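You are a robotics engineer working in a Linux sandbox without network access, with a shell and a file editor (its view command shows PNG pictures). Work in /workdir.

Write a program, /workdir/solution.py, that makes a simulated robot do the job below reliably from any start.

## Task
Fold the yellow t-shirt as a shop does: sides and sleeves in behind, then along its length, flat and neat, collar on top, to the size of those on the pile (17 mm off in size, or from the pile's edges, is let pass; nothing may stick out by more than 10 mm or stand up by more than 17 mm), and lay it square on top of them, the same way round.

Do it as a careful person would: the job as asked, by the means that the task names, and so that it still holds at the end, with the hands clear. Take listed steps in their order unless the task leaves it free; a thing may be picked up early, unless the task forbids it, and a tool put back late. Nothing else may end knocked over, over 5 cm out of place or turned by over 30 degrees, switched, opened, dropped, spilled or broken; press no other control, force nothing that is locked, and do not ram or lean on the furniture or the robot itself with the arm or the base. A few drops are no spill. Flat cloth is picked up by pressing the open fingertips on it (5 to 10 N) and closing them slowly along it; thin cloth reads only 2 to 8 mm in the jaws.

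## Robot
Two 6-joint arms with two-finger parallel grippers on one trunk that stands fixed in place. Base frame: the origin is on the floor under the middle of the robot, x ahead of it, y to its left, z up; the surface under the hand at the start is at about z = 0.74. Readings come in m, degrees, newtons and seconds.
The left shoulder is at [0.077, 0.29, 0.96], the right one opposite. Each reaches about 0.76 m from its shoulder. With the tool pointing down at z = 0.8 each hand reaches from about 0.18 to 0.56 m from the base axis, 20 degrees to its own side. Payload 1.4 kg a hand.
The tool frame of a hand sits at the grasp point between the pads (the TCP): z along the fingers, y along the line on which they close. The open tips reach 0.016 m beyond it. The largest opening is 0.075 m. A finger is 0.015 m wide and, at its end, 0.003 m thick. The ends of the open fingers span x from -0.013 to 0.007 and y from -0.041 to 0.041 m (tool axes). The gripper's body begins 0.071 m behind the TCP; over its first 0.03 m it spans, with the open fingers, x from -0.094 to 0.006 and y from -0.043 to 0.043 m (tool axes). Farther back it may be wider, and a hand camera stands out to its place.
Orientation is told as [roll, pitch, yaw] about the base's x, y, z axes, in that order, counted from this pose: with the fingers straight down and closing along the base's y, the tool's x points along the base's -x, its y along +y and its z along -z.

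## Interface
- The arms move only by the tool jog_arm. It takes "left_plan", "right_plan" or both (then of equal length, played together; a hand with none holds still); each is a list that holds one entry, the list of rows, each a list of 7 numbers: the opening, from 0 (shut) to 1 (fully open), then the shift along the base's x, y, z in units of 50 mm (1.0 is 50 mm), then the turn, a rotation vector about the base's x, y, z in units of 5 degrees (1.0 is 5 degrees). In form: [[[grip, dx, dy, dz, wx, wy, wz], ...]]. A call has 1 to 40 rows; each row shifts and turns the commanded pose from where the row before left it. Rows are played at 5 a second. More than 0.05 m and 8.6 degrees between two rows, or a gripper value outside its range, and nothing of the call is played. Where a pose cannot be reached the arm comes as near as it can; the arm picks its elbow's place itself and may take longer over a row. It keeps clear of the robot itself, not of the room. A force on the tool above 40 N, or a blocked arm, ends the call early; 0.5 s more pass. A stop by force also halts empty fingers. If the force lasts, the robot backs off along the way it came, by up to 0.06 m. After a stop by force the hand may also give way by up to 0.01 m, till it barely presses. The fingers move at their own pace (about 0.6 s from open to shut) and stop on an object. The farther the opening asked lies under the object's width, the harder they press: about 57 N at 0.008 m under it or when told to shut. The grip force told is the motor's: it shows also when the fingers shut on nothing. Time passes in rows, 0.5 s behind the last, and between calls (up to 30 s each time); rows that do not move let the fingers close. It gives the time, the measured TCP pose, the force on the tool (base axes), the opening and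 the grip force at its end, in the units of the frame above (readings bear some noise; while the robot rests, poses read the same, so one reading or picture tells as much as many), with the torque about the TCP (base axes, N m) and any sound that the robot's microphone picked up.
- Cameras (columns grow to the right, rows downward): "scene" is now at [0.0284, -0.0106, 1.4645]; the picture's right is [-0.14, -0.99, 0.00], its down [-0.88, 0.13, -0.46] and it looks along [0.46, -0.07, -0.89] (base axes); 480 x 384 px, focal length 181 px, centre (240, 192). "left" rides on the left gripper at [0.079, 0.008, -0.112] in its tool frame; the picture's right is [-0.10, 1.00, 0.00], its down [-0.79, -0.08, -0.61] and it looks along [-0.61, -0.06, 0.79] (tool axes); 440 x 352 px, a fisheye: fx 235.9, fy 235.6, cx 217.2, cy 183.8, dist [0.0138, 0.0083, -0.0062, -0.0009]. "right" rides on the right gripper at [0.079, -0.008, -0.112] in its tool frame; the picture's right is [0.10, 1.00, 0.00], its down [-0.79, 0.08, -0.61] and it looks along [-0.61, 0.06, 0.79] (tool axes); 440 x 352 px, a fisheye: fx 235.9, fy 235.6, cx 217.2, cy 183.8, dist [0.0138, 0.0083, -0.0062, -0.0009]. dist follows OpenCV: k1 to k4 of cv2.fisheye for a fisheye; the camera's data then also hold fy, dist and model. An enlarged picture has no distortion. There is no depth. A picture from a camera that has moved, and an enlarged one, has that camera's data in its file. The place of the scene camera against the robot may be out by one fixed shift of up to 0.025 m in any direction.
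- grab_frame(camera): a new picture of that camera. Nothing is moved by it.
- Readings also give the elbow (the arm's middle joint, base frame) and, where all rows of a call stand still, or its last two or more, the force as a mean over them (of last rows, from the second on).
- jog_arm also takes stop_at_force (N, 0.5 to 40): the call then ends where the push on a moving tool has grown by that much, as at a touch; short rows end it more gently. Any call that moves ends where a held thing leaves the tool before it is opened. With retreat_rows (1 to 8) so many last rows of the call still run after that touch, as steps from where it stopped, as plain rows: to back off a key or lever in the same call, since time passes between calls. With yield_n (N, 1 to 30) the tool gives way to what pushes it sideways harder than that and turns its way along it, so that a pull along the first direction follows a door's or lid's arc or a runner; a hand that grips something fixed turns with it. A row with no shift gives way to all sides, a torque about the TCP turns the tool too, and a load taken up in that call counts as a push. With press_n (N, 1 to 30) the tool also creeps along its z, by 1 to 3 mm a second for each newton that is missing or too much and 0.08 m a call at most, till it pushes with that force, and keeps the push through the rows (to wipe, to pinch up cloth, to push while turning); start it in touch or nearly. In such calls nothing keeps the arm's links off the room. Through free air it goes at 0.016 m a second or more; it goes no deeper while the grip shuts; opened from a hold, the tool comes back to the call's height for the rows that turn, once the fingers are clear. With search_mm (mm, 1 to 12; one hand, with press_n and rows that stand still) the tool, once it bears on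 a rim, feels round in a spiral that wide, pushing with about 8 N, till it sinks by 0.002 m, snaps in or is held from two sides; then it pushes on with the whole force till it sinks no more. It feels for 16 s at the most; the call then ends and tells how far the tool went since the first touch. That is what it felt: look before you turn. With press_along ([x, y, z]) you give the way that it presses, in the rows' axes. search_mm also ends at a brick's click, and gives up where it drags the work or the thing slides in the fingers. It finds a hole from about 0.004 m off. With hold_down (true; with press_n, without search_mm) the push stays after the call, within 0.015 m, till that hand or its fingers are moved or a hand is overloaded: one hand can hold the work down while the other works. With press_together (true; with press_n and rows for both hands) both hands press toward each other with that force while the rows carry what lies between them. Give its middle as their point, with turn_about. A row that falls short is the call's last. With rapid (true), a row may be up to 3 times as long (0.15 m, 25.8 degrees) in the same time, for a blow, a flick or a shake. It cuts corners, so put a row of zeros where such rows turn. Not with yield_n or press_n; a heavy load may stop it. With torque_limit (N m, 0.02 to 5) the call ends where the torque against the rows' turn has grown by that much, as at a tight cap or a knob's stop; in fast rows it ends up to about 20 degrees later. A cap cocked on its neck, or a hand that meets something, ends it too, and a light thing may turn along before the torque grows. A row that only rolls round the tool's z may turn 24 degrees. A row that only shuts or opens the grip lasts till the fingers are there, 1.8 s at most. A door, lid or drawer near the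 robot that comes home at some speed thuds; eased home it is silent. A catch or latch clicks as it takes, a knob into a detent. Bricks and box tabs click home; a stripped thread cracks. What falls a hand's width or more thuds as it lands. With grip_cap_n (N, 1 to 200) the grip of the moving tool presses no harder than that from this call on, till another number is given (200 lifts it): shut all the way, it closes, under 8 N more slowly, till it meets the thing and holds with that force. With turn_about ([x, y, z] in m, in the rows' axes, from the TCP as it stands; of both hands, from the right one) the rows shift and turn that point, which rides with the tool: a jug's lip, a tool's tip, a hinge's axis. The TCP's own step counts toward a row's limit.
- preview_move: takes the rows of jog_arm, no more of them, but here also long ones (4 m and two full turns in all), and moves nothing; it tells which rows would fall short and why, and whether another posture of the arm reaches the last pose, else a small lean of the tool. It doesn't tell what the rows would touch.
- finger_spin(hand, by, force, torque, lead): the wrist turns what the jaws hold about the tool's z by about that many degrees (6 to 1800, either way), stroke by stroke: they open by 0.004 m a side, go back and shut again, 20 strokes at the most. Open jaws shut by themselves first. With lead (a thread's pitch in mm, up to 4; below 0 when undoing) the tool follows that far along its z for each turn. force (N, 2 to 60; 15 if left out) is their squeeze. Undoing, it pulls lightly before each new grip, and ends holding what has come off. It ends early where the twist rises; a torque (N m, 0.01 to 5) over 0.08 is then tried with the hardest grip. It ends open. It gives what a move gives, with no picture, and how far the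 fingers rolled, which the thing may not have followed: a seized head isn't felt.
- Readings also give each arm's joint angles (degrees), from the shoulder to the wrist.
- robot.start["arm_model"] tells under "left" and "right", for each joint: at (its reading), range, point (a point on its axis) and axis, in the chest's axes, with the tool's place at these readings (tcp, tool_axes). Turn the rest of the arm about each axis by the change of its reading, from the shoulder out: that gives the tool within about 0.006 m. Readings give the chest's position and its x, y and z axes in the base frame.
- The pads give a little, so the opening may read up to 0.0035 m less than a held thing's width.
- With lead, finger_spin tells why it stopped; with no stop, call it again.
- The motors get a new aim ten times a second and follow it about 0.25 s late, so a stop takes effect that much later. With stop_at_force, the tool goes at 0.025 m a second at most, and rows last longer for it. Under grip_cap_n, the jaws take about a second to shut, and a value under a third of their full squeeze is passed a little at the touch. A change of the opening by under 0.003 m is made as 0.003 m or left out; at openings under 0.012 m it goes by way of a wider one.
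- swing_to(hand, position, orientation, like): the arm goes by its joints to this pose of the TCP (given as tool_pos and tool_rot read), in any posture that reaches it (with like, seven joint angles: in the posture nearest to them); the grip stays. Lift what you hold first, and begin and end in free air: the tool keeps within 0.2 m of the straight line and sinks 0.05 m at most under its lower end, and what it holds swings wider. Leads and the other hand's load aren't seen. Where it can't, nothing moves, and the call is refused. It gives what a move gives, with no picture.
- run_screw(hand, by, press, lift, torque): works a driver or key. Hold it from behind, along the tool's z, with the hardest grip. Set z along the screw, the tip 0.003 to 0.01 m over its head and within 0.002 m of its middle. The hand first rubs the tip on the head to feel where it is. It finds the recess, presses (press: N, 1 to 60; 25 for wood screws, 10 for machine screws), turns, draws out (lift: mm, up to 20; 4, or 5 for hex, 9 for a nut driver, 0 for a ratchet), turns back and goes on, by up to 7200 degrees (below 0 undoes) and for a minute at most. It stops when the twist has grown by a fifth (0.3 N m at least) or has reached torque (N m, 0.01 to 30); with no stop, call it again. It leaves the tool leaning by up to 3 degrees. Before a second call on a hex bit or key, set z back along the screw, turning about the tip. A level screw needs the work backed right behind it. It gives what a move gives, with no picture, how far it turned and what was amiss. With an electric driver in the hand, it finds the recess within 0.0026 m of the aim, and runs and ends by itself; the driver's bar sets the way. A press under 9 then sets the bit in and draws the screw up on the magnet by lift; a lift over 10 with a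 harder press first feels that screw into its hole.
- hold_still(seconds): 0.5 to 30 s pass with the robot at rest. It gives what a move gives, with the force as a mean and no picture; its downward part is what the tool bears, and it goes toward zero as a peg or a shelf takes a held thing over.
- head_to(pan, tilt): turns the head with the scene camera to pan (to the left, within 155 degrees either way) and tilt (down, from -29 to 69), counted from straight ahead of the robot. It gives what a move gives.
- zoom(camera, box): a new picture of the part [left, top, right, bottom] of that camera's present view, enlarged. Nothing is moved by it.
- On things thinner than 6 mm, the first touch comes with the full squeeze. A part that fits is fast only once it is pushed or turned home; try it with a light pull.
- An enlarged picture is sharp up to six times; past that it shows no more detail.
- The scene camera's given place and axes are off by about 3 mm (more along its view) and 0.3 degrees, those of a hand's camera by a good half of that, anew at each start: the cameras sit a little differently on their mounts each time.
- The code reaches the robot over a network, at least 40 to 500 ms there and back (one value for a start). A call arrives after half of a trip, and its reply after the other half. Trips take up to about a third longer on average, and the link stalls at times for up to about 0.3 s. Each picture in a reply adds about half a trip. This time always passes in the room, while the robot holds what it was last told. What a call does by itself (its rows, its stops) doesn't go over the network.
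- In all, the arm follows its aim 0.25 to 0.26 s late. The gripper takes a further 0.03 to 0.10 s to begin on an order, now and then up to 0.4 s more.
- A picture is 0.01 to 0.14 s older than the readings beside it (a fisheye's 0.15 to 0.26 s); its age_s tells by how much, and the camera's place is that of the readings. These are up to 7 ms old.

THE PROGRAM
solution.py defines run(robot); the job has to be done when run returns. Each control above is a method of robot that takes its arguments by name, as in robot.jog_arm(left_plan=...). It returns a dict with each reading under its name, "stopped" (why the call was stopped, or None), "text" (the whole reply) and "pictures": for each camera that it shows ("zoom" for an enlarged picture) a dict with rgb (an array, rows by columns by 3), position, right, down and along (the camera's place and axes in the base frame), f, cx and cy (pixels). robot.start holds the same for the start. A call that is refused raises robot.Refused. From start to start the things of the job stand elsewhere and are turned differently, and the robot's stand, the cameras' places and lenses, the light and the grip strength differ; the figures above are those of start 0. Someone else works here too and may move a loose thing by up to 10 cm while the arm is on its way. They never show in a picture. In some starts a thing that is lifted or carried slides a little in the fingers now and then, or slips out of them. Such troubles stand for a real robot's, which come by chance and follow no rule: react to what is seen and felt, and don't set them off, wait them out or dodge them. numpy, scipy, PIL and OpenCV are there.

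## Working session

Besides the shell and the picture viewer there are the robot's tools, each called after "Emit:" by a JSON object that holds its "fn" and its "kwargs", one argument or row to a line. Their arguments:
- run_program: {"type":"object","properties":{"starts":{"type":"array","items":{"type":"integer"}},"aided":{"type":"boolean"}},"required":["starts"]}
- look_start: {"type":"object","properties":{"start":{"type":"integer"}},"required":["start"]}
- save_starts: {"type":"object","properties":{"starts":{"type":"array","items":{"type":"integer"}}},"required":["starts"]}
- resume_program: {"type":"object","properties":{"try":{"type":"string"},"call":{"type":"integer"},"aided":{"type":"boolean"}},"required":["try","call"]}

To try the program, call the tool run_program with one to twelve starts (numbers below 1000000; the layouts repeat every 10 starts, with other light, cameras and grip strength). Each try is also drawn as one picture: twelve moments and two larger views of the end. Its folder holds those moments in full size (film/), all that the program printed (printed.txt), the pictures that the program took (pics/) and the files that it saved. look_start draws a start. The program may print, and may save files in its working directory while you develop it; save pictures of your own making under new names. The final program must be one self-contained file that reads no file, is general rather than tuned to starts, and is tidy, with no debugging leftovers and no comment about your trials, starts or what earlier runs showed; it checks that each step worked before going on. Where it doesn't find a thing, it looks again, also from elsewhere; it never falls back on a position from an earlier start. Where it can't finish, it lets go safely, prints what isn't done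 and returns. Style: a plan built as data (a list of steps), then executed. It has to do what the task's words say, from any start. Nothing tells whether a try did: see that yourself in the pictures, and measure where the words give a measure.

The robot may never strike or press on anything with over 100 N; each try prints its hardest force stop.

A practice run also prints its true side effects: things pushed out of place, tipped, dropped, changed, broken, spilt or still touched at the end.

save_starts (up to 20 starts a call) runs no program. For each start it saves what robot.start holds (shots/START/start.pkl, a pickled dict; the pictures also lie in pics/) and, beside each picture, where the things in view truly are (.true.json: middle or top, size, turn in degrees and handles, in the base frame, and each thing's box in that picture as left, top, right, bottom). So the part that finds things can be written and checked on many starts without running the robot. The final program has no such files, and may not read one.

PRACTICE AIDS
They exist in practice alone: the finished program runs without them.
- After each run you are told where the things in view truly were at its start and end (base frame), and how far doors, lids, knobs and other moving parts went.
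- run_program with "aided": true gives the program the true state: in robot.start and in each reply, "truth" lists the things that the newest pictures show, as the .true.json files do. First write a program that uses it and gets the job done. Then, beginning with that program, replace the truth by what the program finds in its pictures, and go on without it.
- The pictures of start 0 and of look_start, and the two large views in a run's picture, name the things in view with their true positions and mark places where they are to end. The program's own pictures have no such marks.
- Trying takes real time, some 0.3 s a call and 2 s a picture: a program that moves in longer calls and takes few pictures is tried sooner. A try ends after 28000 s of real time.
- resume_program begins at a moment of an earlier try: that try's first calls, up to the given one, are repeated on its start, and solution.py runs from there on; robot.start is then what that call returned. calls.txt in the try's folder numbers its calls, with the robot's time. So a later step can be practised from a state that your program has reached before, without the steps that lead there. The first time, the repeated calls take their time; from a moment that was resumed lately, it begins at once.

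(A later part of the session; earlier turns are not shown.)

```bash
cd /workdir; cat solution.py; cat dev/devrun.py; ls runs | tail -40
```

```text
import sys; sys.path.insert(0,'/workdir/dev')
from devrun import *
def run(robot):
    job,px=begin(robot);n=number();b=job.body
    def top(tag):
        t=px.tag;px.tag='p';px.zoom(camera='scene',box=[175,150,315,262]);px.tag=t
        y=px.truth;log('PAT',tag,y['top_z'],y['centre'],[c[2] for c in y['corners']])
    def pat(job,spots):
        s=job.shirt;top('released')
        def pats(P):
            b.move({h:[p.moved(up=u).but(push=0 if u else 3.) for u in(.04,.025,.01,0,0,.01,.04)] for h,p in P.items()})
        pose=lambda a,c,sg:Pose(*s.middle+np.array([a,sg*c])@axes(s.axis),PILE_TOP+.022,s.axis-90*sg,32)
        spots=spots if n%2 else spots[::-1]
        b.hover({h:pose(*spots[0],sg) for h,sg in HANDS.items()},s.outline,.06)
        for sp in spots: pats({h:pose(*sp,sg) for h,sg in HANDS.items()});top(sp)
        b.move({'left':[b.pose('left').moved(.1*unit(s.axis+90),.03)]})
        for a in(.03,-.03): pats({'right':pose(a,0,-1)});top(('mid',a))
        job.seat=None;job.patted=True;job.look_at_pile()
    core.PLAN[12]=core.PLAN[12]._replace(action=pat)
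    steps(job,px,0,14,go_on=True)
import os,re,time,pickle,shutil,copy,traceback,numpy as np,cv2
import core
from core import *
np.set_printoptions(precision=1,suppress=True,linewidth=200)
LOG=None
def log(*a):
    global LOG
    if LOG is None: LOG=open('log.txt','w')
    print(*a,file=LOG,flush=True)
def number(): return int(re.search(r'start(\d+)',os.getcwd()).group(1))
def mm(x): return np.round(np.array(x,float)*1000,1)
class Proxy:
    def __init__(s,r,n=0): s.r=r;s.start=r.start;s.Refused=r.Refused;s.n=n;s.tag='';s.t0=time.time();s.job=None;s.truth=None;s.k=0;s.T={}
    def __getattr__(s,name):
        def call(**k):
            import sys
            s.n+=1;r=getattr(s.r,name)(**k)
            for t in r.get('truth') or []:
                s.T[t['name'].split()[-2]]=t
                if 'yellow' in t['name']: s.truth=t
            if name=='jog_arm':
                f=sys._getframe(2).f_code.co_name
                if f in('carry','rub','move'): f=sys._getframe(3).f_code.co_name
                for h in HANDS:
                    if h+'_plan' in k and (f!='park' or r['stopped']):
                        a=s.job.body.arms[h]
                        log(f"  {s.n:3d} {f[:10]:10s} t={r['time_s']:.0f} w={time.time()-s.t0:.0f} {h[0]} p={np.round(np.array(a.pose[:3])*1000).astype(int)} o={np.round(a.pose[3:6]).astype(int)} err={mm(a.tip(r)-a.pose[:3])} F={np.array(r[h+'_ft_force'])} op={r[h+'_opening']*1000:.1f} gf={r[h+'_grasp_force']:.0f}"+(f" STOP={r['stopped']}" if r['stopped'] else ''))
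                ex=[l for l in r['text'].split('\n') if l and not re.match(r'(stops so|time_s|left_|right_|chest|head|left joints|right joints)',l)]
                if ex: log('     ',ex)
            for c,p in (r.get('pictures') or {}).items():
                if c=='zoom' and s.tag.startswith('s11') and s.truth: log(f'  {s.n:3d} TRUE',onpile(s.T))
                if c!='scene':
                    nm=f'{s.tag}_{s.n:03d}_{c}'
                    cv2.imwrite(nm+'.png',p['rgb'][...,::-1])
                    if c=='zoom': p={**p,'position':np.add(p['position'],[0,0,s.job.body.camera_rise])}
                    pickle.dump((p,r.get('truth'),{k:v for k,v in s.job.body.readings.items() if k not in('pictures','text')}),open(nm+'.pkl','wb'))
            return r
        return call
def describe(s):
    d=s.distance(s.outline.points)
    return f"m={mm(s.middle)} h={s.heading:.1f} ax={s.axis:.1f} "+' '.join(f'{k}={mm(v)}' for k,v in s.creases.items())+f" W={s.width*1000:.0f} L={s.length*1000:.0f} res={np.abs(d).mean()*1000:.1f} out={d.max()*1000:.1f} in={d.min()*1000:.1f}"
def instrument(job,px):
    for name in('look_at_shirt','look_at_pile','top_of_pile')[:2]:
        def f(*a,old=getattr(job,name),name=name,**k):
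            s=old(*a,**k);log(f'  {px.n:3d} {name[8:]}',describe(s),*(['top',px.truth['top_z']] if px.truth else []));return s
        setattr(job,name,f)
    def drift(old=job.drift):
        d=old();log(f'  {px.n:3d} drift {d*1000:.1f}');return d
    job.drift=drift
    def follow(h,old=job.follow_shirt):
        a=job.shirt;s=old(h);log(f'  {px.n:3d} follow',mm(s.middle-a.middle),f'{s.heading-a.heading:.1f}','hands',*[mm(s.local(job.body.tip(h)[:2])) for h in HANDS]);return s
    job.follow_shirt=follow
    def hover(*a,old=job.body.hover,**k):
        t=px.tag;px.tag=t+'h'
        try: return old(*a,**k)
        finally: px.tag=t
    job.body.hover=hover
    def fp(b,g,t,old=core.first_push):
        w,k=old(b,g,t);log(f'  {px.n:3d} plan way={w*1000:.0f} bend={k:.1f} from',b*[1e3,1e3,1],'to',pushed(b,w,k)*[1e3,1e3,1],'goal',g*[1e3,1e3,1]);return w,k
    core.first_push=fp
    cal=job.body.calibration
    def sight(arm,*a,old=cal.sight,**k):
        b=arm.tip(a[0]);old(arm,*a,**k);log(f'  {px.n:3d} sight',arm.name[0],mm(arm.tip(a[0])-b))
    cal.sight=sight
def save(job,px,i):
    b=job.body
    st=dict(job={k:v for k,v in job.__dict__.items() if k!='body' and not callable(v)},body={k:v for k,v in b.__dict__.items() if k not in('robot','calibration','readings','move') and not callable(v)},
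            cal={k:v for k,v in b.calibration.__dict__.items() if not callable(v)},n=px.n)
    pickle.dump(st,open(f'state_{i}.pkl','wb'));log(f'== state {i} saved at call {px.n}')
def begin(robot,state=None):
    shutil.copy('/workdir/dev/core.py','core_used.py')
    px=Proxy(robot);job=Job(px);px.job=job
    if state:
        st=pickle.load(open(state,'rb'))
        job.__dict__.update(st['job']);job.body.__dict__.update(st['body']);job.body.calibration.__dict__.update(st['cal']);px.n=st['n']
    instrument(job,px)
    return job,px
def steps(job,px,first,last,go_on=False):
    core.print=lambda *a:(log('PRINT',*a),print(*a))
    for i,st in list(enumerate(core.PLAN))[first:last]:
        px.tag=f's{i}';log('##',i,st.what)
        try: fault=carry_out(job,st._replace(fault=lenient(st) if go_on else st.fault))
        except Trouble as e: fault=f'(raised) {e}'
        if fault:
            log('FAULT',fault);print('FAULT',i,fault)
            try: px.zoom(camera='scene',box=[120,80,400,304])
            except Exception: pass
            return False
        save(job,px,i)
        if px.truth and i in(5,7,8,11,12,13): log('TRUTH',i,skew(px.truth),onpile(px.T) if i>10 else cuffs(job,px) if i==7 else '')
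    return True
def lenient(st):
    def f(job,**k):
        try: return st.fault(job,**k)
        except Impasse as e: log('IGNORED',e)
    return f
def closeups(job,px,names=('let_go',)):
    for name in names:
        def f(*a,old=getattr(job,name),name=name,**k):
            t=px.tag;px.tag=t+name[0]
            for h in HANDS: px.grab_frame(camera=h)
            px.zoom(camera='scene',box=[130,90,390,298])
            px.tag=t;return old(*a,**k)
        setattr(job,name,f)
def ticket():
    import fcntl
    with open('/workdir/dev/ticket','a+') as f:
        fcntl.flock(f,fcntl.LOCK_EX);f.seek(0);n=f.read().split().count(str(number()));f.write(f'{number()}\n')
    return n
def filmed(job,px,fn,cuts,box=[150,70,410,278],hands=HANDS):
    body=job.body;old=body.move
    def move(w,*a,**k):
        import sys
        n=len(list(w.values())[0])
        if fn not in(sys._getframe(1).f_code.co_name,sys._getframe(2).f_code.co_name) or n<=max(cuts): return old(w,*a,**k)
        for i,j in zip([0]+cuts,cuts+[n]):
            old({h:p[i:j] for h,p in w.items()},*a,**k)
            t=px.tag;px.tag=t+'f'
            for h in hands: px.grab_frame(camera=h)
            px.zoom(camera='scene',box=box);px.tag=t
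    body.move=move

def skew(t):
    c=np.array(t['own_corners'])[:,:2];n=np.array(t['neck'][:2]);C=np.array(t['corners'])[:,:2]
    hem=c[:2].mean(0);d=c[1]-c[0];w=np.linalg.norm(d);d/=w
    return f"hemspread={w*1000:.0f} neck-hem lateral={(n-hem)@d*1000:.0f} along={(n-hem)@np.array([-d[1],d[0]])*1000:.0f} sides={np.round(np.linalg.norm(C-np.roll(C,1,0),axis=1)*1000)} top={t['top_z']}"

def onpile(T):
    g=T['green'];h=g['yaw']+90;A=np.array([unit(h),unit(h+90)]);c=np.array(g['centre'][:2])
    f=lambda p:np.round((np.array(p)[...,:2]-c)@A.T*1000).astype(int).tolist()
    y=T['yellow']
    return f"green={np.round(c*1000)} h={h:.0f} blue={f(T['blue']['centre'])} yellow={f(y['centre'])} box={f(y['corners'])} hem={f(y['own_corners'][:2])} neck={f(y['neck'])} top={y['top_z']}"

def cuffs(job,px):
    t=px.truth;s=job.shirt;C=np.array(t['corners'])[:,:2];c=C.mean(0);h=np.array(t['own_corners'])[:2,:2]
    A=np.array([unit(s.axis),unit(s.axis+90)])
    return f"cuffs={mm((np.array(t['own_corners'])[2:,:2]-c)@A.T).tolist()} neck={mm((np.array(t['neck'][:2])-c)@A.T)} hem={mm((h.mean(0)-c)@A.T)} top={t['top_z']}"
040_start1084
041_start1100
041_start1101
041_start1102
041_start1103
041_start1104
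041_start1105
041_start1106
041_start1107
041_start1108
041_start1109
041_start1116
041_start1117
042_start1120
042_start1121
042_start1122
042_start1123
042_start1124
042_start1125
042_start1126
042_start1127
042_start1128
042_start1129
042_start1133
042_start1137
043_start1128
044_start1128
045_start1128
046_start1140
046_start1141
046_start1142
046_start1143
046_start1144
046_start1145
046_start1146
046_start1147
046_start1148
046_start1149
046_start1151
046_start1158
```

```bash
cd /workdir; sed -n 138,246p dev/parts/f_job.py
```

```text
        return np.percentile(across[np.abs(along.max() - along - 0.068) < 0.033], [5, 95]).mean()

    # Handling cloth

    def rub(self, paths):
        """Lead shut hands along paths with their tips pressed lightly on the shirt."""
        outline = self.shirt.outline
        self.body.hover({hand: path[0] for hand, path in paths.items()}, outline, 0.025 + 3 * (outline.level - TABLE))
        waypoints = {}
        for hand, path in paths.items():
            first, last = path[0].but(push=0), path[-1].but(push=0)
            waypoints[hand] = [*(first.moved(up=up) for up in (0.016, 0.007, 0)), *path, path[-1],
                               *(last.moved(up=up) for up in (0, 0.02, 0.06))]
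        self.body.move(waypoints)

    def pinch(self, grips, z):
        """Pinch up the cloth; a hand that misses tries again. Returns the poses in which the hands hold it."""
        body = self.body
        body.hover({hand: grip.pose(grip.gap, z) for hand, grip in grips.items()}, self.shirt.outline,
                   0.03 + 0.002 * max(grip.pitch for grip in grips.values()))
        empty = grips
        for _ in range(3):
            waypoints = {}
            for hand, grip in empty.items():
                opened, shut = grip.pose(grip.gap, z), grip.pose(0, z)
                touching = opened.but(push=0)
                waypoints[hand] = [*(touching.moved(up=up) for up in (0.03, 0.018, 0.011, 0.006, 0.002)),
                                   *between(touching, opened, 3), *between(opened, shut, 6), shut, shut]
            body.move(waypoints)
            empty = {hand: grip.firmer() for hand, grip in empty.items() if not body.holds(hand)}
            if not empty:
                return {hand: Pose(*body.tip(hand)[:2], z + 0.002, *body.pose(hand)[3:6]) for hand in grips}
            body.move({hand: [pose.but(push=0).moved(up=0.025) for pose in (body.pose(hand), grip.pose(grip.gap, z))]
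                       for hand, grip in empty.items()})
        raise Trouble(f"the {' and '.join(empty)} hand caught no cloth")

    def carry(self, paths):
        """Carry pinched cloth along paths. If that goes wrong, take back what is still held."""
        body = self.body
        try:
            body.move(paths)
            if not all(map(body.holds, paths)):
                raise Trouble("the cloth slipped from a hand")
        except Trouble:
            if any(map(body.holds, paths)):
                distances = sum(norm(np.array(path)[:, :3] - body.tip(hand), axis=1) for hand, path in paths.items())
                back = {hand: path[distances.argmin()::-1] for hand, path in paths.items()}
                body.move({hand: path if body.holds(hand) else [pose.moved(up=0.03) for pose in path]
                           for hand, path in back.items()})
            raise

    def let_go(self, away, gap=0.018):
        """Open the jaws and draw the fingers out along the cloth, each hand towards its heading."""
        waypoints = {}
        for hand, heading in away.items():
            pose = self.body.pose(hand).but(gap=gap)
            waypoints[hand] = [pose.moved(out * unit(heading), up).but(roll=part * pose.roll)
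                               for out, up, part in WAY_OUT]
        self.body.move(waypoints)

    def clear_hands(self):
        """Open the jaws where they are and take the hands out of the way."""
        poses = {hand: self.body.pose(hand).moved((0.004, 0), 0.002) for hand in HANDS}
        with suppress(Trouble):
            self.body.move({hand: [pose.but(gap=max(pose.gap, 0.018), push=0)] * 3 for hand, pose in poses.items()})
        self.body.park()

    def recover(self):
        """After a trouble, clear the hands and see how things lie now."""
        self.clear_hands()
        if self.shirt and self.pile:
            self.look_at_pile()
            if not self.laid:
                self.look_at_shirt()

    # Goals

    def berth(self, goal):
        """The shirt's middle and heading at a goal (x, y, heading), or with no goal in line behind the pile."""
        if goal:
            return self.body.place(*goal[:2]), goal[2]
        return self.pile.middle + 0.297 * unit(self.pile.axis), self.pile.axis

    def station(self, goal):
        """The pile's (x, y, heading) at a goal, or with no goal where it first stood."""
        return np.r_[self.body.place(*goal[:2]), goal[2]] if goal else self.home

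    def crease(self):
        """How far from the middle line a side's crease belongs, at the hem and at the shoulder."""
        return (self.pile.width + np.array(WIDTH_ALLOWANCE)) / 2

    # Steps

    def find_things(self):
        """Find the flat shirt, whose pattern also gives the camera's true height, and the pile."""
        picture, outline = self.body.survey(yellow, TABLE + 0.003)
        self.shirt, rise = Shirt(np.zeros(2), 0.0).placed(outline, 180).fitted(outline, picture["position"])
        self.body.camera_rise += rise
        self.look_at_shirt()
        self.look_at_pile()

    def slide(self, holds, goal=None, via=None, stretch=0.0):
        """Slide and turn the shirt under shut hands. A hold is (u, v, first yaw, last yaw, pitch)."""
        start = self.shirt
        middle, heading = self.berth(goal)
        twist = heading - start.axis
        lag, share = 7 * np.clip(twist / 30, -1, 1), min(1, abs(twist) / 60)
        stops = [np.r_[start.middle, 0], np.r_[middle, twist + lag], np.r_[middle, twist]]
        if via and share == 1:
```

```bash
cd /workdir; cat dev/parts/a_head.py dev/parts/b_arm.py dev/parts/e_body.py
```

```text
"""Fold the yellow t-shirt as a shop does and lay it square on the pile.

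The shirt is folded on the table. As only one hand reaches the pile, its board is then pushed in front of the
robot, the packet is pulled up onto it with both hands, and the board is pushed back into its place.

Lengths are in metres and angles in degrees, unless a name says otherwise. Headings count from straight ahead
to the left. On a shirt, u runs from the hem to the collar and v to the left of that.
"""
from contextlib import suppress
from dataclasses import dataclass, field, replace
from itertools import product
from typing import Callable, NamedTuple

import cv2
import numpy as np
from numpy.linalg import norm
from scipy.ndimage import map_coordinates
from scipy.optimize import brentq, least_squares
from scipy.spatial.transform import Rotation

TABLE = 0.74
HANDS = {"left": 1, "right": -1}


class Trouble(Exception):
    """A step did not go as it should, but may be tried again."""


class Impasse(Exception):
    """A step did not go as it should, and cannot be mended."""


def unit(heading):
    return np.array([np.cos(np.radians(heading)), np.sin(np.radians(heading))])


def axes(heading):
    """The directions along a heading and to its left, as rows."""
    return np.array([unit(heading), unit(heading + 90)])


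def heading_of(vector):
    return float(np.degrees(np.arctan2(vector[1], vector[0])))


def wrapped(angle):
    return (angle + 180) % 360 - 180


def turn(axis, radians):
    """Rotation matrix about the x, y or z axis."""
    c, s = np.cos(radians), np.sin(radians)
    return np.array({"x": [[1, 0, 0], [0, c, -s], [0, s, c]],
                     "y": [[c, 0, s], [0, 1, 0], [-s, 0, c]],
                     "z": [[c, -s, 0], [s, c, 0], [0, 0, 1]]}[axis])


# ---------------------------------------------------------------------------------------------
# The arms

UPPER_ARM = 0.264
FOREARM = np.array([0.245, 0.0, 0.06])
WRIST = 0.074
TIP_TO_WRIST = np.array([0.044, 0.0, 0.1824])
TIP_TO_TCP = np.array([0.0, 0.0, 0.016])
EASY_STRETCH = 0.506                                    # shoulder to wrist, elbow still bent
EASY_WRIST = np.radians(-7)
EASY_TWIST = np.radians(112)
JOINT_STIFFNESS = np.array([80, 80, 80, 10, 10, 10.0])  # N m per radian
JOINT_FRICTION = np.radians([0.2, 0.85, 0.55, 0.55, 0.55, 0.45])
FULL_GAP = 0.075


class Pose(NamedTuple):
    """The point between the fingertips, the hand's attitude, the jaw gap and the downward push.

    At yaw 0 the jaws close along y and the hand camera is on the robot's side. Pitch leans the
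    wrist towards the camera, about the closing line; roll leans it along that line.
    """
    x: float
    y: float
    z: float
    yaw: float = 0.0
    pitch: float = 0.0
    roll: float = 0.0
    gap: float = 0.0
    push: float = 0.0

    @property
    def xy(self):
        return np.array(self[:2])

    @property
    def attitude(self):
        yaw, pitch, roll = np.radians(self[3:6])
        return turn("z", yaw) @ turn("x", roll) @ turn("y", -pitch)

    def but(self, **changes):
        return self._replace(**changes)

    def moved(self, shift=(0, 0), up=0.0):
        return self._replace(x=self.x + shift[0], y=self.y + shift[1], z=self.z + up)

    def towards(self, other, part):
        return Pose(*(np.array(self) * (1 - part) + np.array(other) * part))


def between(start, end, count):
    """Poses at even steps from just after start to end."""
    return [start.towards(end, (k + 1) / count) for k in range(count)]


def arc(start, end, height, count):
    """Poses along half an ellipse from just after start to end."""
    angles = np.linspace(0, np.pi, count + 1)[1:]
    return [start.towards(end, (1 - np.cos(a)) / 2).moved(up=height * np.sin(a)) for a in angles]


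class Arm:
    """Kinematics of one arm, and the pose that it was last told to take."""

    def __init__(self, name, readings):
        self.name, self.sign = name, HANDS[name]
        self.shoulder = np.array([0.06, 0.3 * self.sign, 0.96])
        self.origin = np.zeros(2)           # the robot's origin as the scene camera sees it
        self.joint_error = np.zeros(6)      # true joint angles less their readings
        self.leftover = np.zeros(6)         # the tip's shift and turn that these two do not explain
        self.restart(readings)

    @property
    def offset(self):
        return np.r_[self.origin, 0] + self.leftover[:3]

    def forward(self, q):
        """Tip, attitude and Jacobian (shift, then turn) at the joint angles q."""
        a = turn("z", q[0])
        b = a @ turn("y", q[1])
        c = b @ turn("y", q[2])
        d = c @ turn("y", q[3])
        e = d @ turn("x", q[4])
        attitude = e @ turn("z", q[5])
        points = self.shoulder + np.cumsum(
            [np.zeros(3), 0.02 * a[:, 0], UPPER_ARM * b[:, 2], c @ FOREARM, -WRIST * d[:, 2], np.zeros(3)], axis=0)
        hinges = np.array([a[:, 2], a[:, 1], a[:, 1], a[:, 1], d[:, 0], e[:, 2]])
        tip = points[-1] - attitude @ TIP_TO_WRIST
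        return tip, attitude, np.vstack([np.cross(hinges, tip - points).T, hinges.T])

    def inverse(self, tip, attitude):
        """Joint angles for a pose, and how far it strains the arm beyond its easy reach."""
        wrist = tip + attitude @ TIP_TO_WRIST - self.shoulder
        swing = np.arctan2(wrist[1], wrist[0])
        m = turn("z", -swing) @ attitude
        pitch = np.arctan2(m[0, 2], m[2, 2])
        out = np.hypot(wrist[0], wrist[1]) - 0.02 + WRIST * np.sin(pitch)
        up = wrist[2] + WRIST * np.cos(pitch)
        stretch, fore = np.hypot(out, up), norm(FOREARM)
        bend = np.arccos(np.clip((stretch ** 2 - UPPER_ARM ** 2 - fore ** 2) / (2 * UPPER_ARM * fore), -1, 1))
        shoulder = np.arctan2(out, up) - np.arctan2(fore * np.sin(bend), UPPER_ARM + fore * np.cos(bend))
        elbow = bend - np.arctan2(FOREARM[0], FOREARM[2])
        q = [swing, shoulder, elbow, pitch - shoulder - elbow, -np.arcsin(m[1, 2]), np.arctan2(m[1, 0], m[1, 1])]
        return np.array(q), max(stretch - EASY_STRETCH, 0.1 * (q[3] - EASY_WRIST))

    def reach(self, tip, attitude):
        """Joint angles for a pose; the fingers lean outwards and twist as far as it takes to reach it."""
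        swing = turn("z", np.arctan2(*(tip - self.shoulder)[1::-1]))

        def leaning(lean):
            return self.inverse(tip, swing @ turn("y", -lean) @ swing.T @ attitude)

        def strain(lean):
            return leaning(lean)[1]

        for _ in range(6):
            lean = next((lean for lean in np.arange(0, 1.4, 0.05) if strain(lean) <= 0), None)
            if lean is None:
                break
            q, _ = leaning(lean and brentq(strain, lean - 0.05, lean, xtol=1e-4))
            excess = q[5] - np.clip(q[5], -EASY_TWIST, EASY_TWIST)
            if abs(excess) < 0.005:
                return q
            attitude = attitude @ turn("z", -excess)
        raise Trouble(f"the {self.name} hand cannot reach {np.round(tip, 2)}")

    def level(self, pose, limit):
        """A pose pitched on towards a limit until the arm reaches it with no other lean."""
        for pitch in np.linspace(pose.pitch, limit, 60):
            if self.inverse(np.array(pose[:3]) - self.offset, pose.but(pitch=pitch).attitude)[1] <= 0:
                break
        return pose.but(pitch=pitch)

    def read(self, readings):
        """Tip and attitude as the motors tell them."""
        attitude = Rotation.from_euler("xyz", readings[self.name + "_tool_rot"], degrees=True).as_matrix()
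        return np.array(readings[self.name + "_tool_pos"]) - attitude @ TIP_TO_TCP, attitude

    def tip(self, readings):
        """Where the tip truly is, as far as its errors are known."""
        q, _ = self.inverse(*self.read(readings))
        return self.forward(q + self.joint_error)[0] + self.offset

    def restart(self, readings):
        """Take the measured pose as the commanded one, as the robot does after a stop."""
        tip, attitude = self.read(readings)
        self.told = tip + attitude @ TIP_TO_TCP, attitude
        self.q, self.slip = self.inverse(tip, attitude)[0], np.zeros(6)
        yaw, roll, pitch = Rotation.from_matrix(attitude).as_euler("ZXY", degrees=True)
        shut = readings[self.name + "_grasp_force"] > 5
        self.pose = Pose(*self.tip(readings), yaw, -pitch, roll, 0.0 if shut else readings[self.name + "_opening"])

    def row(self, pose):
        """The jog row to a pose. It aims beyond it by what the soft joints give under friction and push."""
        unturn = Rotation.from_rotvec(-self.leftover[3:]).as_matrix()
        q = self.reach(np.array(pose[:3]) - self.offset, unturn @ pose.attitude) - self.joint_error
        self.slip = np.clip(self.slip + (q - self.q) / np.radians(0.4), -1, 1)
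        self.q, self.pose = q, pose
        give = -pose.push * self.forward(q)[2][2] / JOINT_STIFFNESS
        tip, attitude, _ = self.forward(q + JOINT_FRICTION * self.slip + give)
        tcp = tip + attitude @ TIP_TO_TCP
        spin = Rotation.from_matrix(attitude @ self.told[1].T).as_rotvec(degrees=True)
        row = np.r_[np.clip(pose.gap / FULL_GAP, 0, 1), (tcp - self.told[0]) / 0.05, spin / 5]
        self.told = tcp, attitude
        return row


# ---------------------------------------------------------------------------------------------
# The robot

class Body:
    """The robot's moves and looks."""
    VIEWS = (0, 58), (-20, 58), (20, 58), (0, 45)
    TABLE_TOP = (0.12, -0.68), (0.95, 0.62)

    def __init__(self, robot):
        self.robot, self.readings = robot, robot.start
        self.arms = {name: Arm(name, robot.start) for name in HANDS}
        self.calibration = Calibration(self.arms)
        self.camera_rise = 0.0
        self.view = self.wide = None    # where the head was last turned, and the whole picture from there
        self.astray = False             # whether a move has ended early, so that the commanded poses are in doubt

    def pose(self, hand):
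        return self.arms[hand].pose

    def tip(self, hand):
        return self.arms[hand].tip(self.readings)

    def holds(self, hand):
        """Whether there is cloth in a hand's shut jaws."""
        if self.readings[hand + "_grasp_force"] < 8:
            self.readings = self.robot.hold_still(seconds=0.5)
        return self.readings[hand + "_opening"] > 0.0008

    def place(self, x, y):
        """A place given from the robot's origin."""
        return self.calibration.origin + [x, y]

    def rows(self, waypoints):
        """The jog rows that lead the hands through their waypoints together; each leg takes one row or more."""
        paths = {hand: [] for hand in waypoints}
        for leg in zip(*waypoints.values()):
            ends = dict(zip(waypoints, leg))
            starts = {hand: path[-1] if path else self.pose(hand) for hand, path in paths.items()}
            changes = [np.subtract(ends[hand], starts[hand]) for hand in ends]
            count = 1 + int(max(max(norm(c[:3]) / 0.045, norm(c[3:6]) / 7.5) for c in changes))
            for hand, path in paths.items():
                path += between(starts[hand], ends[hand], count)
        plans = {hand: [] for hand in waypoints}
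        for poses in zip(*paths.values()):
            rows = {hand: self.arms[hand].row(pose) for hand, pose in zip(paths, poses)}
            parts = 1 + int(max(max(norm(row[1:4]) / 0.98, norm(row[4:]) / 1.7) for row in rows.values()))
            for hand, row in rows.items():
                plans[hand] += [[float(row[0]), *map(float, row[1:] / parts)]] * parts
        return plans

    def move(self, waypoints):
        try:
            plans = self.rows(waypoints)
            for first in range(0, max(map(len, plans.values())), 40):
                self.readings = self.robot.jog_arm(
                    **{hand + "_plan": [plan[first:first + 40]] for hand, plan in plans.items()})
                if self.readings["stopped"] or "out of reach" in self.readings["text"]:
                    raise Trouble(f"a move ended early ({self.readings['stopped'] or 'out of reach'})")
        except (Trouble, self.robot.Refused) as trouble:
            self.readings, self.astray = self.robot.hold_still(seconds=0.5), True
            for arm in self.arms.values():
                arm.restart(self.readings)
            raise Trouble(trouble) from None

    def park(self):
        """Take both hands up and out to the sides, where they hide nothing."""
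        waypoints = {}
        for hand, sign in HANDS.items():
            now, rest = self.pose(hand), Pose(0.2, 0.52 * sign, 0.92)
            if norm(now.xy - rest.xy) > 0.01:
                raised = now.but(x=max(now.x, 0.26), z=max(now.z, 0.86), push=0)
                waypoints[hand] = [raised, raised.but(z=max(now.z, 0.88), roll=0), rest]
        if waypoints:
            self.move(waypoints)
        if self.astray:
            for hand, arm in self.arms.items():
                with suppress(self.robot.Refused):
                    self.readings = self.robot.swing_to(
                        hand=hand, position=arm.told[0].tolist(), like=list(self.readings[hand + "_joint angles"]),
                        orientation=Rotation.from_matrix(arm.told[1]).as_euler("xyz", degrees=True).tolist())
            self.astray = False

    def hover(self, poses, outline, height):
        """Bring the hands to rest over their poses, and see that the thing with this outline is still in place."""
        self.move({hand: [pose.but(z=0.88, push=0), *[pose.but(push=0).moved(up=height)] * 3]
                   for hand, pose in poses.items()})
        _, now = self.close_up(green if outline.colour is green else deep_yellow, outline.level, outline.points)
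        if now.area_beyond(outline) > 4e-4:
            raise Trouble("something has been moved")
        if outline.colour is yellow:
            for hand in poses:
                picture = self.robot.grab_frame(camera=hand)["pictures"][hand]
                self.calibration.sight(self.arms[hand], self.readings, picture, outline)

    def scene(self, reply, name):
        picture = reply["pictures"][name]
        return {**picture, "position": np.add(picture["position"], [0, 0, self.camera_rise])}

    def close_up(self, colour, level, points):
        """An enlarged scene picture round some points, and the outline of a colour in it."""
        low, high = points.min(0), points.max(0)
        corners = [[x, y, level] for x in (low[0], high[0]) for y in (low[1], high[1])]
        pixels = pixels_of(self.wide, np.array(corners))
        box = np.r_[pixels.min(0) - 12, pixels.max(0) + 12].clip(0, [480, 384] * 2)
        picture = self.scene(self.robot.zoom(camera="scene", box=box.tolist()), "zoom")
        return picture, Outline(picture, colour, low - 0.07, high + 0.07, level, 0.001)

    def survey(self, colour, level):
        """A close-up of the largest patch of a colour on the table, with the hands out of the way."""
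        self.park()
        for view in self.VIEWS:
            if view != self.view:
                self.robot.head_to(pan=view[0], tilt=view[1])
                self.view = view
            self.wide = self.scene(self.robot.grab_frame(camera="scene"), "scene")
            rough = Outline(self.wide, colour, *self.TABLE_TOP, level, 0.004)
            if rough.area > 0.015:
                return self.close_up(colour, level, rough.points)
        raise Trouble(f"nothing {colour.__name__.replace('_', ' ')} is to be seen on the table")
```

```bash
cd /workdir; cat dev/parts/c_see.py dev/parts/d_cal.py; cat dev/after.py; grep -h -E "state 6 saved|TRUTH 7" runs/046*/log.txt
```

```text
# ---------------------------------------------------------------------------------------------
# Pictures

def yellow(r, g, b):
    """Above zero where a pixel shows the yellow shirt; it pales in bright light."""
    return np.minimum((0.34 + 0.0015 * np.maximum(g, 75)) * g - b, np.minimum(r - 0.92 * g, g - 0.45 * r)) - 2


def deep_yellow(r, g, b):
    """Like yellow, but strict enough to leave out the wooden board under the pile."""
    return np.minimum(yellow(r, g, b + 0.08 * g), g - 45)


def green(r, g, b):
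    """Above zero where a pixel shows the top shirt of the pile."""
    return np.minimum(0.8 * g - r, 0.8 * g - b) - 2


def pixels_of(picture, points):
    """Where points appear in a picture without distortion."""
    rays = points - picture["position"]
    depth = rays @ picture["along"]
    return np.stack([picture["cx"] + picture["f"] * (rays @ picture["right"]) / depth,
                     picture["cy"] + picture["f"] * (rays @ picture["down"]) / depth], axis=-1)


def rays_of(picture, pixels):
    """Directions in which a fisheye camera sees pixels."""
    plane = (pixels + 0.5 - [picture["cx"], picture["cy"]]) / [picture["f"], picture["fy"]]
    radius = angle = norm(plane, axis=1) + 1e-9
    for _ in range(5):
        angle = radius / np.polyval([*picture["dist"][::-1], 1], angle ** 2)
    local = np.column_stack([plane * (np.sin(angle) / radius)[:, None], np.cos(angle)])
    return local @ np.array([picture["right"], picture["down"], picture["along"]])


def mask_of(rgb, colour):
    score = colour(*cv2.split(cv2.GaussianBlur(rgb.astype(np.float32), (0, 0), 0.7)))
    return cv2.medianBlur((score > 0).astype(np.uint8), 5)


def largest_patches(mask, count=1):
    """The largest connected patches of a mask, with their holes filled."""
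    contours, _ = cv2.findContours(mask, cv2.RETR_EXTERNAL, cv2.CHAIN_APPROX_NONE)
    patches = np.zeros_like(mask)
    for contour in sorted(contours, key=cv2.contourArea)[-count:]:
        cv2.drawContours(patches, [contour], 0, 1, cv2.FILLED)
    return patches


def border_of(patch):
    """The points (column, row) between the pixels of a patch and those beside it."""
    across = np.argwhere(patch[:, 1:] != patch[:, :-1])[:, ::-1] + [0.5, 0]
    down = np.argwhere(patch[1:] != patch[:-1])[:, ::-1] + [0, 0.5]
    return np.vstack([across, down])


class Outline:
    """The largest patch of a colour in a scene picture, seen from above on a level plane."""

    def __init__(self, picture, colour, low, high, level, cell):
        self.low, self.level, self.cell, self.colour = np.array(low), level, cell, colour
        x, y = np.meshgrid(np.arange(low[0], high[0], cell), np.arange(low[1], high[1], cell))
        pixels = (pixels_of(picture, np.dstack([x, y, np.full_like(x, level)])) - 0.5).astype(np.float32)
        self.rgb = cv2.remap(picture["rgb"], pixels, None, cv2.INTER_LINEAR)
        self.mask = mask_of(self.rgb, colour)
        self.patch = largest_patches(self.mask)
        self.area = self.patch.sum() * cell ** 2
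        self.points = self.low + cell * border_of(self.patch)
        inside, outside = (cv2.distanceTransform(m, cv2.DIST_L2, cv2.DIST_MASK_PRECISE)
                           for m in (self.patch, 1 - self.patch))
        self.field = cell * (outside - inside + self.patch - 0.5)

    def distance(self, points):
        """How far points lie outside the patch."""
        return map_coordinates(self.field, ((points - self.low) / self.cell).T[::-1], order=1, mode="nearest")

    def area_beyond(self, other):
        """How much of the colour, in any patch, lies well outside another outline."""
        spots = self.low + self.cell * np.argwhere(self.mask)[:, ::-1]
        return np.sum(other.distance(spots) > 0.006) * self.cell ** 2

    def inset(self, point, heading, depth):
        """A point moved along a heading so that the edge lies that deep ahead of it."""
        ways = np.arange(-0.02, depth + 0.03, 0.0005)
        beyond = np.flatnonzero(self.distance(point + ways[:, None] * unit(heading)) > 0)
        return point + (ways[beyond[0]] - depth) * unit(heading) if len(beyond) else point


# ---------------------------------------------------------------------------------------------
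# The shirts

HALF_PATTERN = np.array([(0, 0.1665), (0.264, 0.167), (0.2485, 0.205), (0.338, 0.26), (0.346, 0.255),
                         (0.409, 0.141), (0.441, 0.064), (0.452, 0.053), (0.439, 0.033), (0.4345, 0.0)])
PATTERN = np.vstack([HALF_PATTERN, HALF_PATTERN[-2::-1] * [1, -1]])
BODY_HALF, SHOULDER, COLLAR = 0.1665, 0.43, 0.452
MIDDLE = COLLAR / 2


def outside_polygon(polygon, points):
    """How far points lie outside a polygon."""
    edges = np.roll(polygon, -1, axis=0) - polygon
    rays = points[:, None] - polygon
    along = np.clip((rays * edges).sum(2) / (edges * edges).sum(1), 0, 1)
    distance = norm(rays - along[..., None] * edges, axis=2).min(1)
    spans = (rays[..., 1] < 0) != (rays[..., 1] < edges[:, 1])
    before = (rays[..., 1] * edges[:, 0] - rays[..., 0] * edges[:, 1]) * edges[:, 1] > 0
    return np.where((spans & before).sum(1) % 2, -distance, distance)


def best_fit(misses, guess):
    """The values near a guess that make most misses small; large misses count less and less."""
    for scale in np.geomspace(0.02, 0.002, 12):
        miss = misses(guess)
        slope = np.array([misses(guess + step) - miss for step in 1e-4 * np.eye(len(guess))]) / 1e-4
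        trusted = slope / (1 + (miss / scale) ** 2)
        guess = guess - np.linalg.solve(trusted @ slope.T + 0.2 * np.eye(len(guess)), trusted @ miss)
    return guess


@dataclass
class Shirt:
    """Where a shirt lies, and where its creases are.

    The creases "left" and "right" hold their distance from the middle line at the hem and at the
    shoulder; the crease "end" holds its u at the left and at the right. The hem lies at the u by
    which the cloth has crept together.
    """
    centre: np.ndarray
    heading: float
    creases: dict = field(default_factory=dict)
    outline: Outline = None
    hem: float = 0.0

    def at(self, u, v):
        return self.centre + (u - MIDDLE) * unit(self.heading) + v * unit(self.heading + 90)

    def local(self, points):
        return (points - self.centre) @ axes(self.heading).T + [MIDDLE, 0]

    def half_width(self, side, u):
        hem, shoulder = self.creases.get(side, (BODY_HALF, BODY_HALF))
        return hem + (shoulder - hem) * u / SHOULDER

    def end(self, v):
        left, right = self.creases.get("end", (self.hem, self.hem))
        return (left + right) / 2 + (left - right) * v / 0.19

    def across(self, u):
        """The v of the middle between the two side creases."""
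        return (self.half_width("left", u) - self.half_width("right", u)) / 2 if len(self.creases) > 1 else 0.0

    @property
    def axis(self):
        """The heading of the line midway between the sides."""
        return self.heading + heading_of([SHOULDER, self.across(SHOULDER) - self.across(0)])

    @property
    def length(self):
        return COLLAR - self.end(0)

    @property
    def width(self):
        return sum(self.half_width(side, COLLAR - self.length / 2) for side in HANDS)

    @property
    def middle(self):
        u = COLLAR - self.length / 2
        return self.at(u, self.across(u))

    def distance(self, points):
        """How far points lie outside the shirt as it should look with these creases."""
        local = self.local(points)
        u, v = local.T
        distances = [outside_polygon(PATTERN, local), self.end(v) - u]
        distances += [sign * v - self.half_width(side, u) for side, sign in HANDS.items() if side in self.creases]
        return np.max(distances, axis=0)

    def samples(self):
        """Points of the shirt, one for each square centimetre."""
        grid = self.centre + np.mgrid[-0.36:0.36:0.01, -0.36:0.36:0.01].reshape(2, -1).T
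        return grid[self.distance(grid) < 0]

    def misfit(self):
        """How far the outline that was seen lies from the one that these creases give, on average."""
        return np.abs(self.distance(self.outline.points)).mean()

    def placed(self, outline, span):
        """This shirt, laid roughly on an outline and turned by up to span degrees."""
        u, v = self.local(self.samples()).mean(0)
        weight = outline.low + outline.cell * np.argwhere(outline.patch).mean(0)[::-1]
        points = outline.points[::max(1, len(outline.points) // 100)]
        shirts = [replace(self, heading=self.heading + twist) for twist in range(-span, span + 1, 5)]
        shirts = [replace(shirt, centre=shirt.centre + weight - shirt.at(u, v)) for shirt in shirts]
        return min(shirts, key=lambda shirt: np.abs(shirt.distance(points)).mean())

    def fitted(self, outline, camera=None):
        """This shirt, moved onto an outline. With the camera's place, also how much higher that truly is."""
        points = outline.points[::max(1, len(outline.points) // 300)]

        def shirt(x):
            creases = dict(zip(self.creases, x[5:].reshape(-1, 2)))
            return Shirt(x[:2], 100 * x[2], creases, outline, x[4] if creases else 0.0)

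        def misses(x):
            seen = points if camera is None else points + (points - camera[:2]) * x[3] / (camera[2] - outline.level)
            return np.r_[shirt(x).distance(seen), 0.2 * (x - guess)[4:]]

        guess = np.r_[self.centre, self.heading / 100, 0, self.hem, np.ravel(list(self.creases.values()))]
        best = best_fit(misses, guess)
        return shirt(best), best[3]

    def followed(self, outline, heading):
        """This shirt, moved as a whole onto the half of an outline that lies towards a heading."""
        points = outline.points[(outline.points - self.middle) @ unit(heading) > 0.025]
        if len(points) < 200:
            raise Trouble("too little of the shirt is to be seen")

        def shirt(x):
            return replace(self, centre=x[:2], heading=100 * x[2], outline=outline)

        return shirt(best_fit(lambda x: shirt(x).distance(points[::5]), np.r_[self.centre, self.heading / 100]))


# ---------------------------------------------------------------------------------------------
# Hand and eye

class Calibration:
    """A running estimate of where the scene camera sees the robot's origin, and of the arms' joint errors.

    All places are kept as the scene camera sees them. Each sighting lays what a hand camera sees
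    of a shirt's edge onto that edge as the scene camera saw it.
    """
    CAMERA_SPREAD = 0.013
    JOINT_SPREAD = np.radians([0.6, 0.6, 0.8, 2.0, 2.0, 2.0])
    POSE_SPREAD = np.r_[[0.0025] * 3, np.radians([0.7] * 3)]
    JOINTS = {"left": slice(2, 8), "right": slice(8, 14)}

    def __init__(self, arms):
        self.arms = arms
        self.state = np.zeros(14)
        self.spread = np.diag(np.r_[[self.CAMERA_SPREAD] * 2, self.JOINT_SPREAD, self.JOINT_SPREAD] ** 2)

    @property
    def origin(self):
        return self.state[:2]

    @staticmethod
    def edge_rays(picture, colour, tip, attitude):
        """Rays to the edges of a colour that border on neither the fingers nor the picture's rim."""
        pixels = border_of(largest_patches(mask_of(picture["rgb"], colour), 3))
        rays = rays_of(picture, pixels)
        light = picture["rgb"].max(2)
        dark = (cv2.GaussianBlur(light, (0, 0), 1) < 0.3 * np.percentile(light, 80)).astype(np.uint8)
        by_dark = cv2.dilate(dark, np.ones((7, 7), np.uint8))[tuple(pixels.astype(int).T[::-1])] > 0
        by_fingers = rays @ np.cross(tip - 0.01 * attitude[:, 2] - picture["position"], attitude[:, 1]) > 0
        by_rim = rays @ picture["along"] < 0.5
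        return rays[~(by_dark & (by_fingers | by_rim))]

    def sight(self, arm, readings, picture, outline):
        """Refine the estimate by a hand camera's picture, provided that this fits the outline."""
        tip, attitude = arm.read(readings)
        model = np.zeros((6, 14))
        model[:2, :2] = np.eye(2)
        model[:, self.JOINTS[arm.name]] = arm.forward(arm.inverse(tip, attitude)[0])[2]
        expected = model @ self.state
        doubt = model @ self.spread @ model.T + np.diag(self.POSE_SPREAD ** 2)
        weight = np.linalg.inv(doubt)

        def landings(error, rays):
            spin = Rotation.from_rotvec(error[3:]).as_matrix()
            eye, rays = tip + error[:3] + spin @ (picture["position"] - tip), rays @ spin.T
            way = (outline.level - eye[2]) / np.minimum(rays[:, 2], -0.05)
            return eye[:2] + rays[:, :2] * way[:, None], way

        rays = self.edge_rays(picture, outline.colour, tip, attitude)
        points, way = landings(expected, rays)
        near = np.flatnonzero((way < 0.33) & (np.abs(outline.distance(points)) < 0.05))
        if len(near) < 60:
            return
        near = near[::max(1, len(near) // 250)]
        rays, blur = rays[near], 0.0007 + 0.04 * way[near] ** 2
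        rounding = np.clip(outline.level - TABLE, 0, 0.012)
        run = rays[:, :2] / np.minimum(rays[:, 2:], -0.3)

        def misses(error):
            """A slanting ray grazes a rounded edge, and so lands farther out."""
            points = landings(error, rays)[0]
            slant = (outline.distance(points + 0.004 * run) - outline.distance(points - 0.004 * run)) / 0.008
            return (outline.distance(points) - rounding * (np.hypot(1, slant) - 1)) / blur

        error = expected
        for scale in np.geomspace(15, 1.5, 14):
            miss = misses(error)
            slope = np.array([misses(error + step) - misses(error - step) for step in 5e-4 * np.eye(6)]).T / 1e-3
            trust = min(1, 25 / len(miss)) * (1.5 / scale) / (1 + (miss / scale) ** 2)
            sharpness = weight + slope.T @ (slope * trust[:, None])
            error = error - np.linalg.solve(sharpness, slope.T @ (trust * miss) + weight @ (error - expected))
        if np.mean(np.abs(misses(error)) < 2.5) < 0.45 or (error - expected) @ weight @ (error - expected) > 40:
            return
        gain = self.spread @ model.T @ weight
        self.state = self.state + gain @ (error - expected)
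        self.spread = self.spread - gain @ (doubt - np.linalg.inv(sharpness)) @ gain.T
        arm.leftover = error - model @ self.state
        for name, each in self.arms.items():
            each.origin, each.joint_error = self.origin, self.state[self.JOINTS[name]]


# analysis of runs from their pics/ folder alone
import re,glob,json,pickle,numpy as np,sys,os
sys.path.insert(0,'/workdir/dev')
from core import *
np.set_printoptions(precision=0,suppress=True,linewidth=220)
def load(f,rise=0):
    p={k:np.array(v) if isinstance(v,list) else v for k,v in json.load(open(f[:-4]+'.json')).items()};p['rgb']=cv2.imread(f)[...,::-1].copy();p['position']=p['position']+[0,0,rise];p['file']=f;return p
def packet(O,h):
    return Shirt(np.zeros(2),h,{"left":(.09,.09),"right":(.09,.09),"end":(MIDDLE,MIDDLE)}).placed(O,30).fitted(O)[0]
def pics(d):
    Z=sorted(f for f in glob.glob(d+'/pics/*_zoom.png'));n=lambda f:int(os.path.basename(f)[:3])
    p=load(Z[0]);O=Outline(p,yellow,(.1,-.5),(.95,.6),TABLE+.003,.001)
    _,rise=Shirt(np.zeros(2),0.).placed(O,180).fitted(O,p['position'])
    sv=[os.path.exists(d+f'/pics/{n(f)-1:03d}_scene.png') for f in Z]
    P=[load(f,rise) for f in Z]
    isg=[i for i in range(len(Z)) if sv[i] and mask_of(P[i]['rgb'][::3,::3],green).mean()>.25]
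    k=isg[-1];j=next(i for i in range(k+2,len(Z)) if sv[i])
    return dict(P=P,pile=P[k],shirt=P[k+1],hover=P[k+2],drift=P[j-1],laid=P[j],last=P[-1],sv=sv,k=k)
def analyse(d):
    f=d+'/after.pkl'
    if os.path.exists(f): return pickle.load(open(f,'rb'))
    S=pics(d);c=np.array([.39,-.056])
    pile=packet(Outline(S['pile'],green,c-.22,c+.22,PILE_TOP,.001),10)
    c2=np.array([.685,0]);shirt=packet(Outline(S['shirt'],yellow,c2-.2,c2+.2,TABLE+.018,.001),10)
    laid=packet(Outline(S['laid'],deep_yellow,c-.22,c+.22,PILE_TOP+.028,.001),10)
    r=dict(pile=pile,shirt=shirt,laid=laid,pics={k:S[k] for k in('pile','shirt','hover','drift','laid','last')})
    pickle.dump(r,open(f,'wb'));return r
def ortho(p,c,h,level,a=(-.15,.15),b=(-.135,.135),s=1.3,lab=''):
    U,V=np.meshgrid(np.arange(a[1],a[0],-.001/s),np.arange(b[1],b[0],-.001/s),indexing='ij')
    xy=c+U[...,None]*unit(h)+V[...,None]*unit(h+90)
    px=(pixels_of(p,np.dstack([xy,np.full(U.shape,level)]))-.5).astype('f4')
    im=cv2.remap(p['rgb'],px,None,cv2.INTER_CUBIC)[...,::-1].copy()
    cv2.putText(im,lab,(4,16),0,.55,(0,0,0),3);cv2.putText(im,lab,(4,16),0,.55,(255,255,255),1)
    return im,lambda q:tuple(np.round(((np.array([b[1],a[1]])-(axes(h)@(q-c))[::-1])*1000*s)).astype(int))
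def sheet(ims,cols):
    h=max(i.shape[0] for i in ims);w=max(i.shape[1] for i in ims);M=np.zeros((-(-len(ims)//cols)*h,cols*w,3),np.uint8)
    for k,im in enumerate(ims): M[k//cols*h:k//cols*h+im.shape[0],k%cols*w:k%cols*w+im.shape[1]]=im
    cv2.imwrite('/workdir/dev/m.png',M)
def ext(O,c,h):
    a,b=axes(h)@(O.points-c).T;return np.r_[a.min(),a.max(),b.min(),b.max()]*1e3
if __name__=='__main__':
    from multiprocessing import Pool
    D=sorted(sum((glob.glob(a) for a in sys.argv[2:]),[]));A=Pool(6).map(analyse,D);R=[];ims=[]
    for d,r in zip(D,A):
        p,s,y=r['pile'],r['shirt'],r['laid'];o=ext(y.outline,y.middle,y.axis);o0=ext(s.outline,s.middle,s.axis)
        row=np.r_[ext(y.outline,p.middle,p.axis)-ext(p.outline,p.middle,p.axis),o[1]-o[0],o[3]-o[2],axes(p.axis)@(y.middle-p.middle)*1e3,y.axis-p.axis,o0[1]-o0[0],o0[3]-o0[2],s.length*1e3,axes(p.axis)@(s.middle-p.middle)*1e3,s.axis-p.axis];R.append(row)
        print(d[5:8],d[-4:],'edges n/f/r/l',row[:4],'LW',row[4:6],'seat',row[6:9],'before LW',row[9:12],'at',row[12:])
        w=sys.argv[1]
        if w=='shirt': im,_=ortho(r['pics'][w],s.middle,s.axis,TABLE+.025,lab=d[-4:])
        else:
            im,f=ortho(r['pics'][w],p.middle,p.axis,PILE_TOP+.03,lab=d[-4:],**(dict(a=(-.15,.2)) if w=='drift' else {}))
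            for q in p.outline.points[::14]: cv2.circle(im,f(q),1,(255,0,255),-1)
        ims.append(im)
    R=np.array(R);np.set_printoptions(precision=1);print(R.mean(0),R.std(0),sep='\n');sheet(ims,4)
== state 6 saved at call 54
TRUTH 7 hemspread=17 neck-hem lateral=5 along=16 sides=[196. 172. 201. 168.] top=0.776 cuffs=[[-20.8, -48.9], [5.1, 54.8]] neck=[102.   -3.7] hem=[86.2  1.7] top=0.776
== state 6 saved at call 54
TRUTH 7 hemspread=40 neck-hem lateral=16 along=-4 sides=[203. 167. 207. 169.] top=0.778 cuffs=[[-34.1, -37.8], [-19.4, 46.4]] neck=[ 92.9 -12.3] hem=[98.5  3.3] top=0.778
== state 6 saved at call 62
TRUTH 7 hemspread=24 neck-hem lateral=-19 along=30 sides=[209. 166. 207. 158.] top=0.776 cuffs=[[-3.2, -44.9], [-1.0, 73.1]] neck=[109.2   5. ] hem=[74.1  4.5] top=0.776
== state 6 saved at call 54
TRUTH 7 hemspread=25 neck-hem lateral=-7 along=14 sides=[196. 174. 202. 176.] top=0.774 cuffs=[[-16.0, -57.6], [23.7, 45.1]] neck=[105.7  -4.3] hem=[ 91.7 -11.9] top=0.774
== state 6 saved at call 54
TRUTH 7 hemspread=23 neck-hem lateral=-11 along=9 sides=[193. 174. 197. 181.] top=0.781 cuffs=[[-18.1, -50.9], [3.1, 28.9]] neck=[105.6   2.2] hem=[97.3 -9.8] top=0.781
== state 6 saved at call 55
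TRUTH 7 hemspread=23 neck-hem lateral=4 along=25 sides=[203. 166. 207. 162.] top=0.78 cuffs=[[-5.0, -34.4], [21.4, 48.9]] neck=[107.   -2.6] hem=[82.  -2.4] top=0.78
== state 6 saved at call 54
TRUTH 7 hemspread=16 neck-hem lateral=-12 along=12 sides=[189. 174. 203. 171.] top=0.781 cuffs=[[-21.1, -58.1], [-32.2, 89.1]] neck=[104.7   1.7] hem=[ 92.2 -10.4] top=0.781
== state 6 saved at call 54
TRUTH 7 hemspread=20 neck-hem lateral=-16 along=30 sides=[198. 173. 200. 167.] top=0.785 cuffs=[[-1.5, -39.5], [31.1, 4.1]] neck=[104.1   6.1] hem=[70.5 -0.9] top=0.785
== state 6 saved at call 54
TRUTH 7 hemspread=32 neck-hem lateral=-13 along=9 sides=[197. 166. 208. 169.] top=0.777 cuffs=[[9.9, -38.0], [-2.9, 68.7]] neck=[94.1  4.9] hem=[83.  -6.6] top=0.777
== state 6 saved at call 54
TRUTH 7 hemspread=31 neck-hem lateral=-2 along=21 sides=[202. 171. 206. 171.] top=0.777 cuffs=[[-28.9, -52.8], [28.0, 54.8]] neck=[104.3  -6.6] hem=[83.7 -9.2] top=0.777
== state 6 saved at call 54
TRUTH 7 hemspread=44 neck-hem lateral=4 along=5 sides=[195. 175. 199. 174.] top=0.779 cuffs=[[-24.9, -55.1], [-23.5, 22.0]] neck=[100.2 -14.8] hem=[ 94.9 -11.9] top=0.779
== state 6 saved at call 62
TRUTH 7 hemspread=28 neck-hem lateral=-13 along=21 sides=[209. 170. 204. 162.] top=0.78 cuffs=[[-3.6, -45.6], [-6.3, 80.8]] neck=[99.9 12.5] hem=[76.3  3.8] top=0.78
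```

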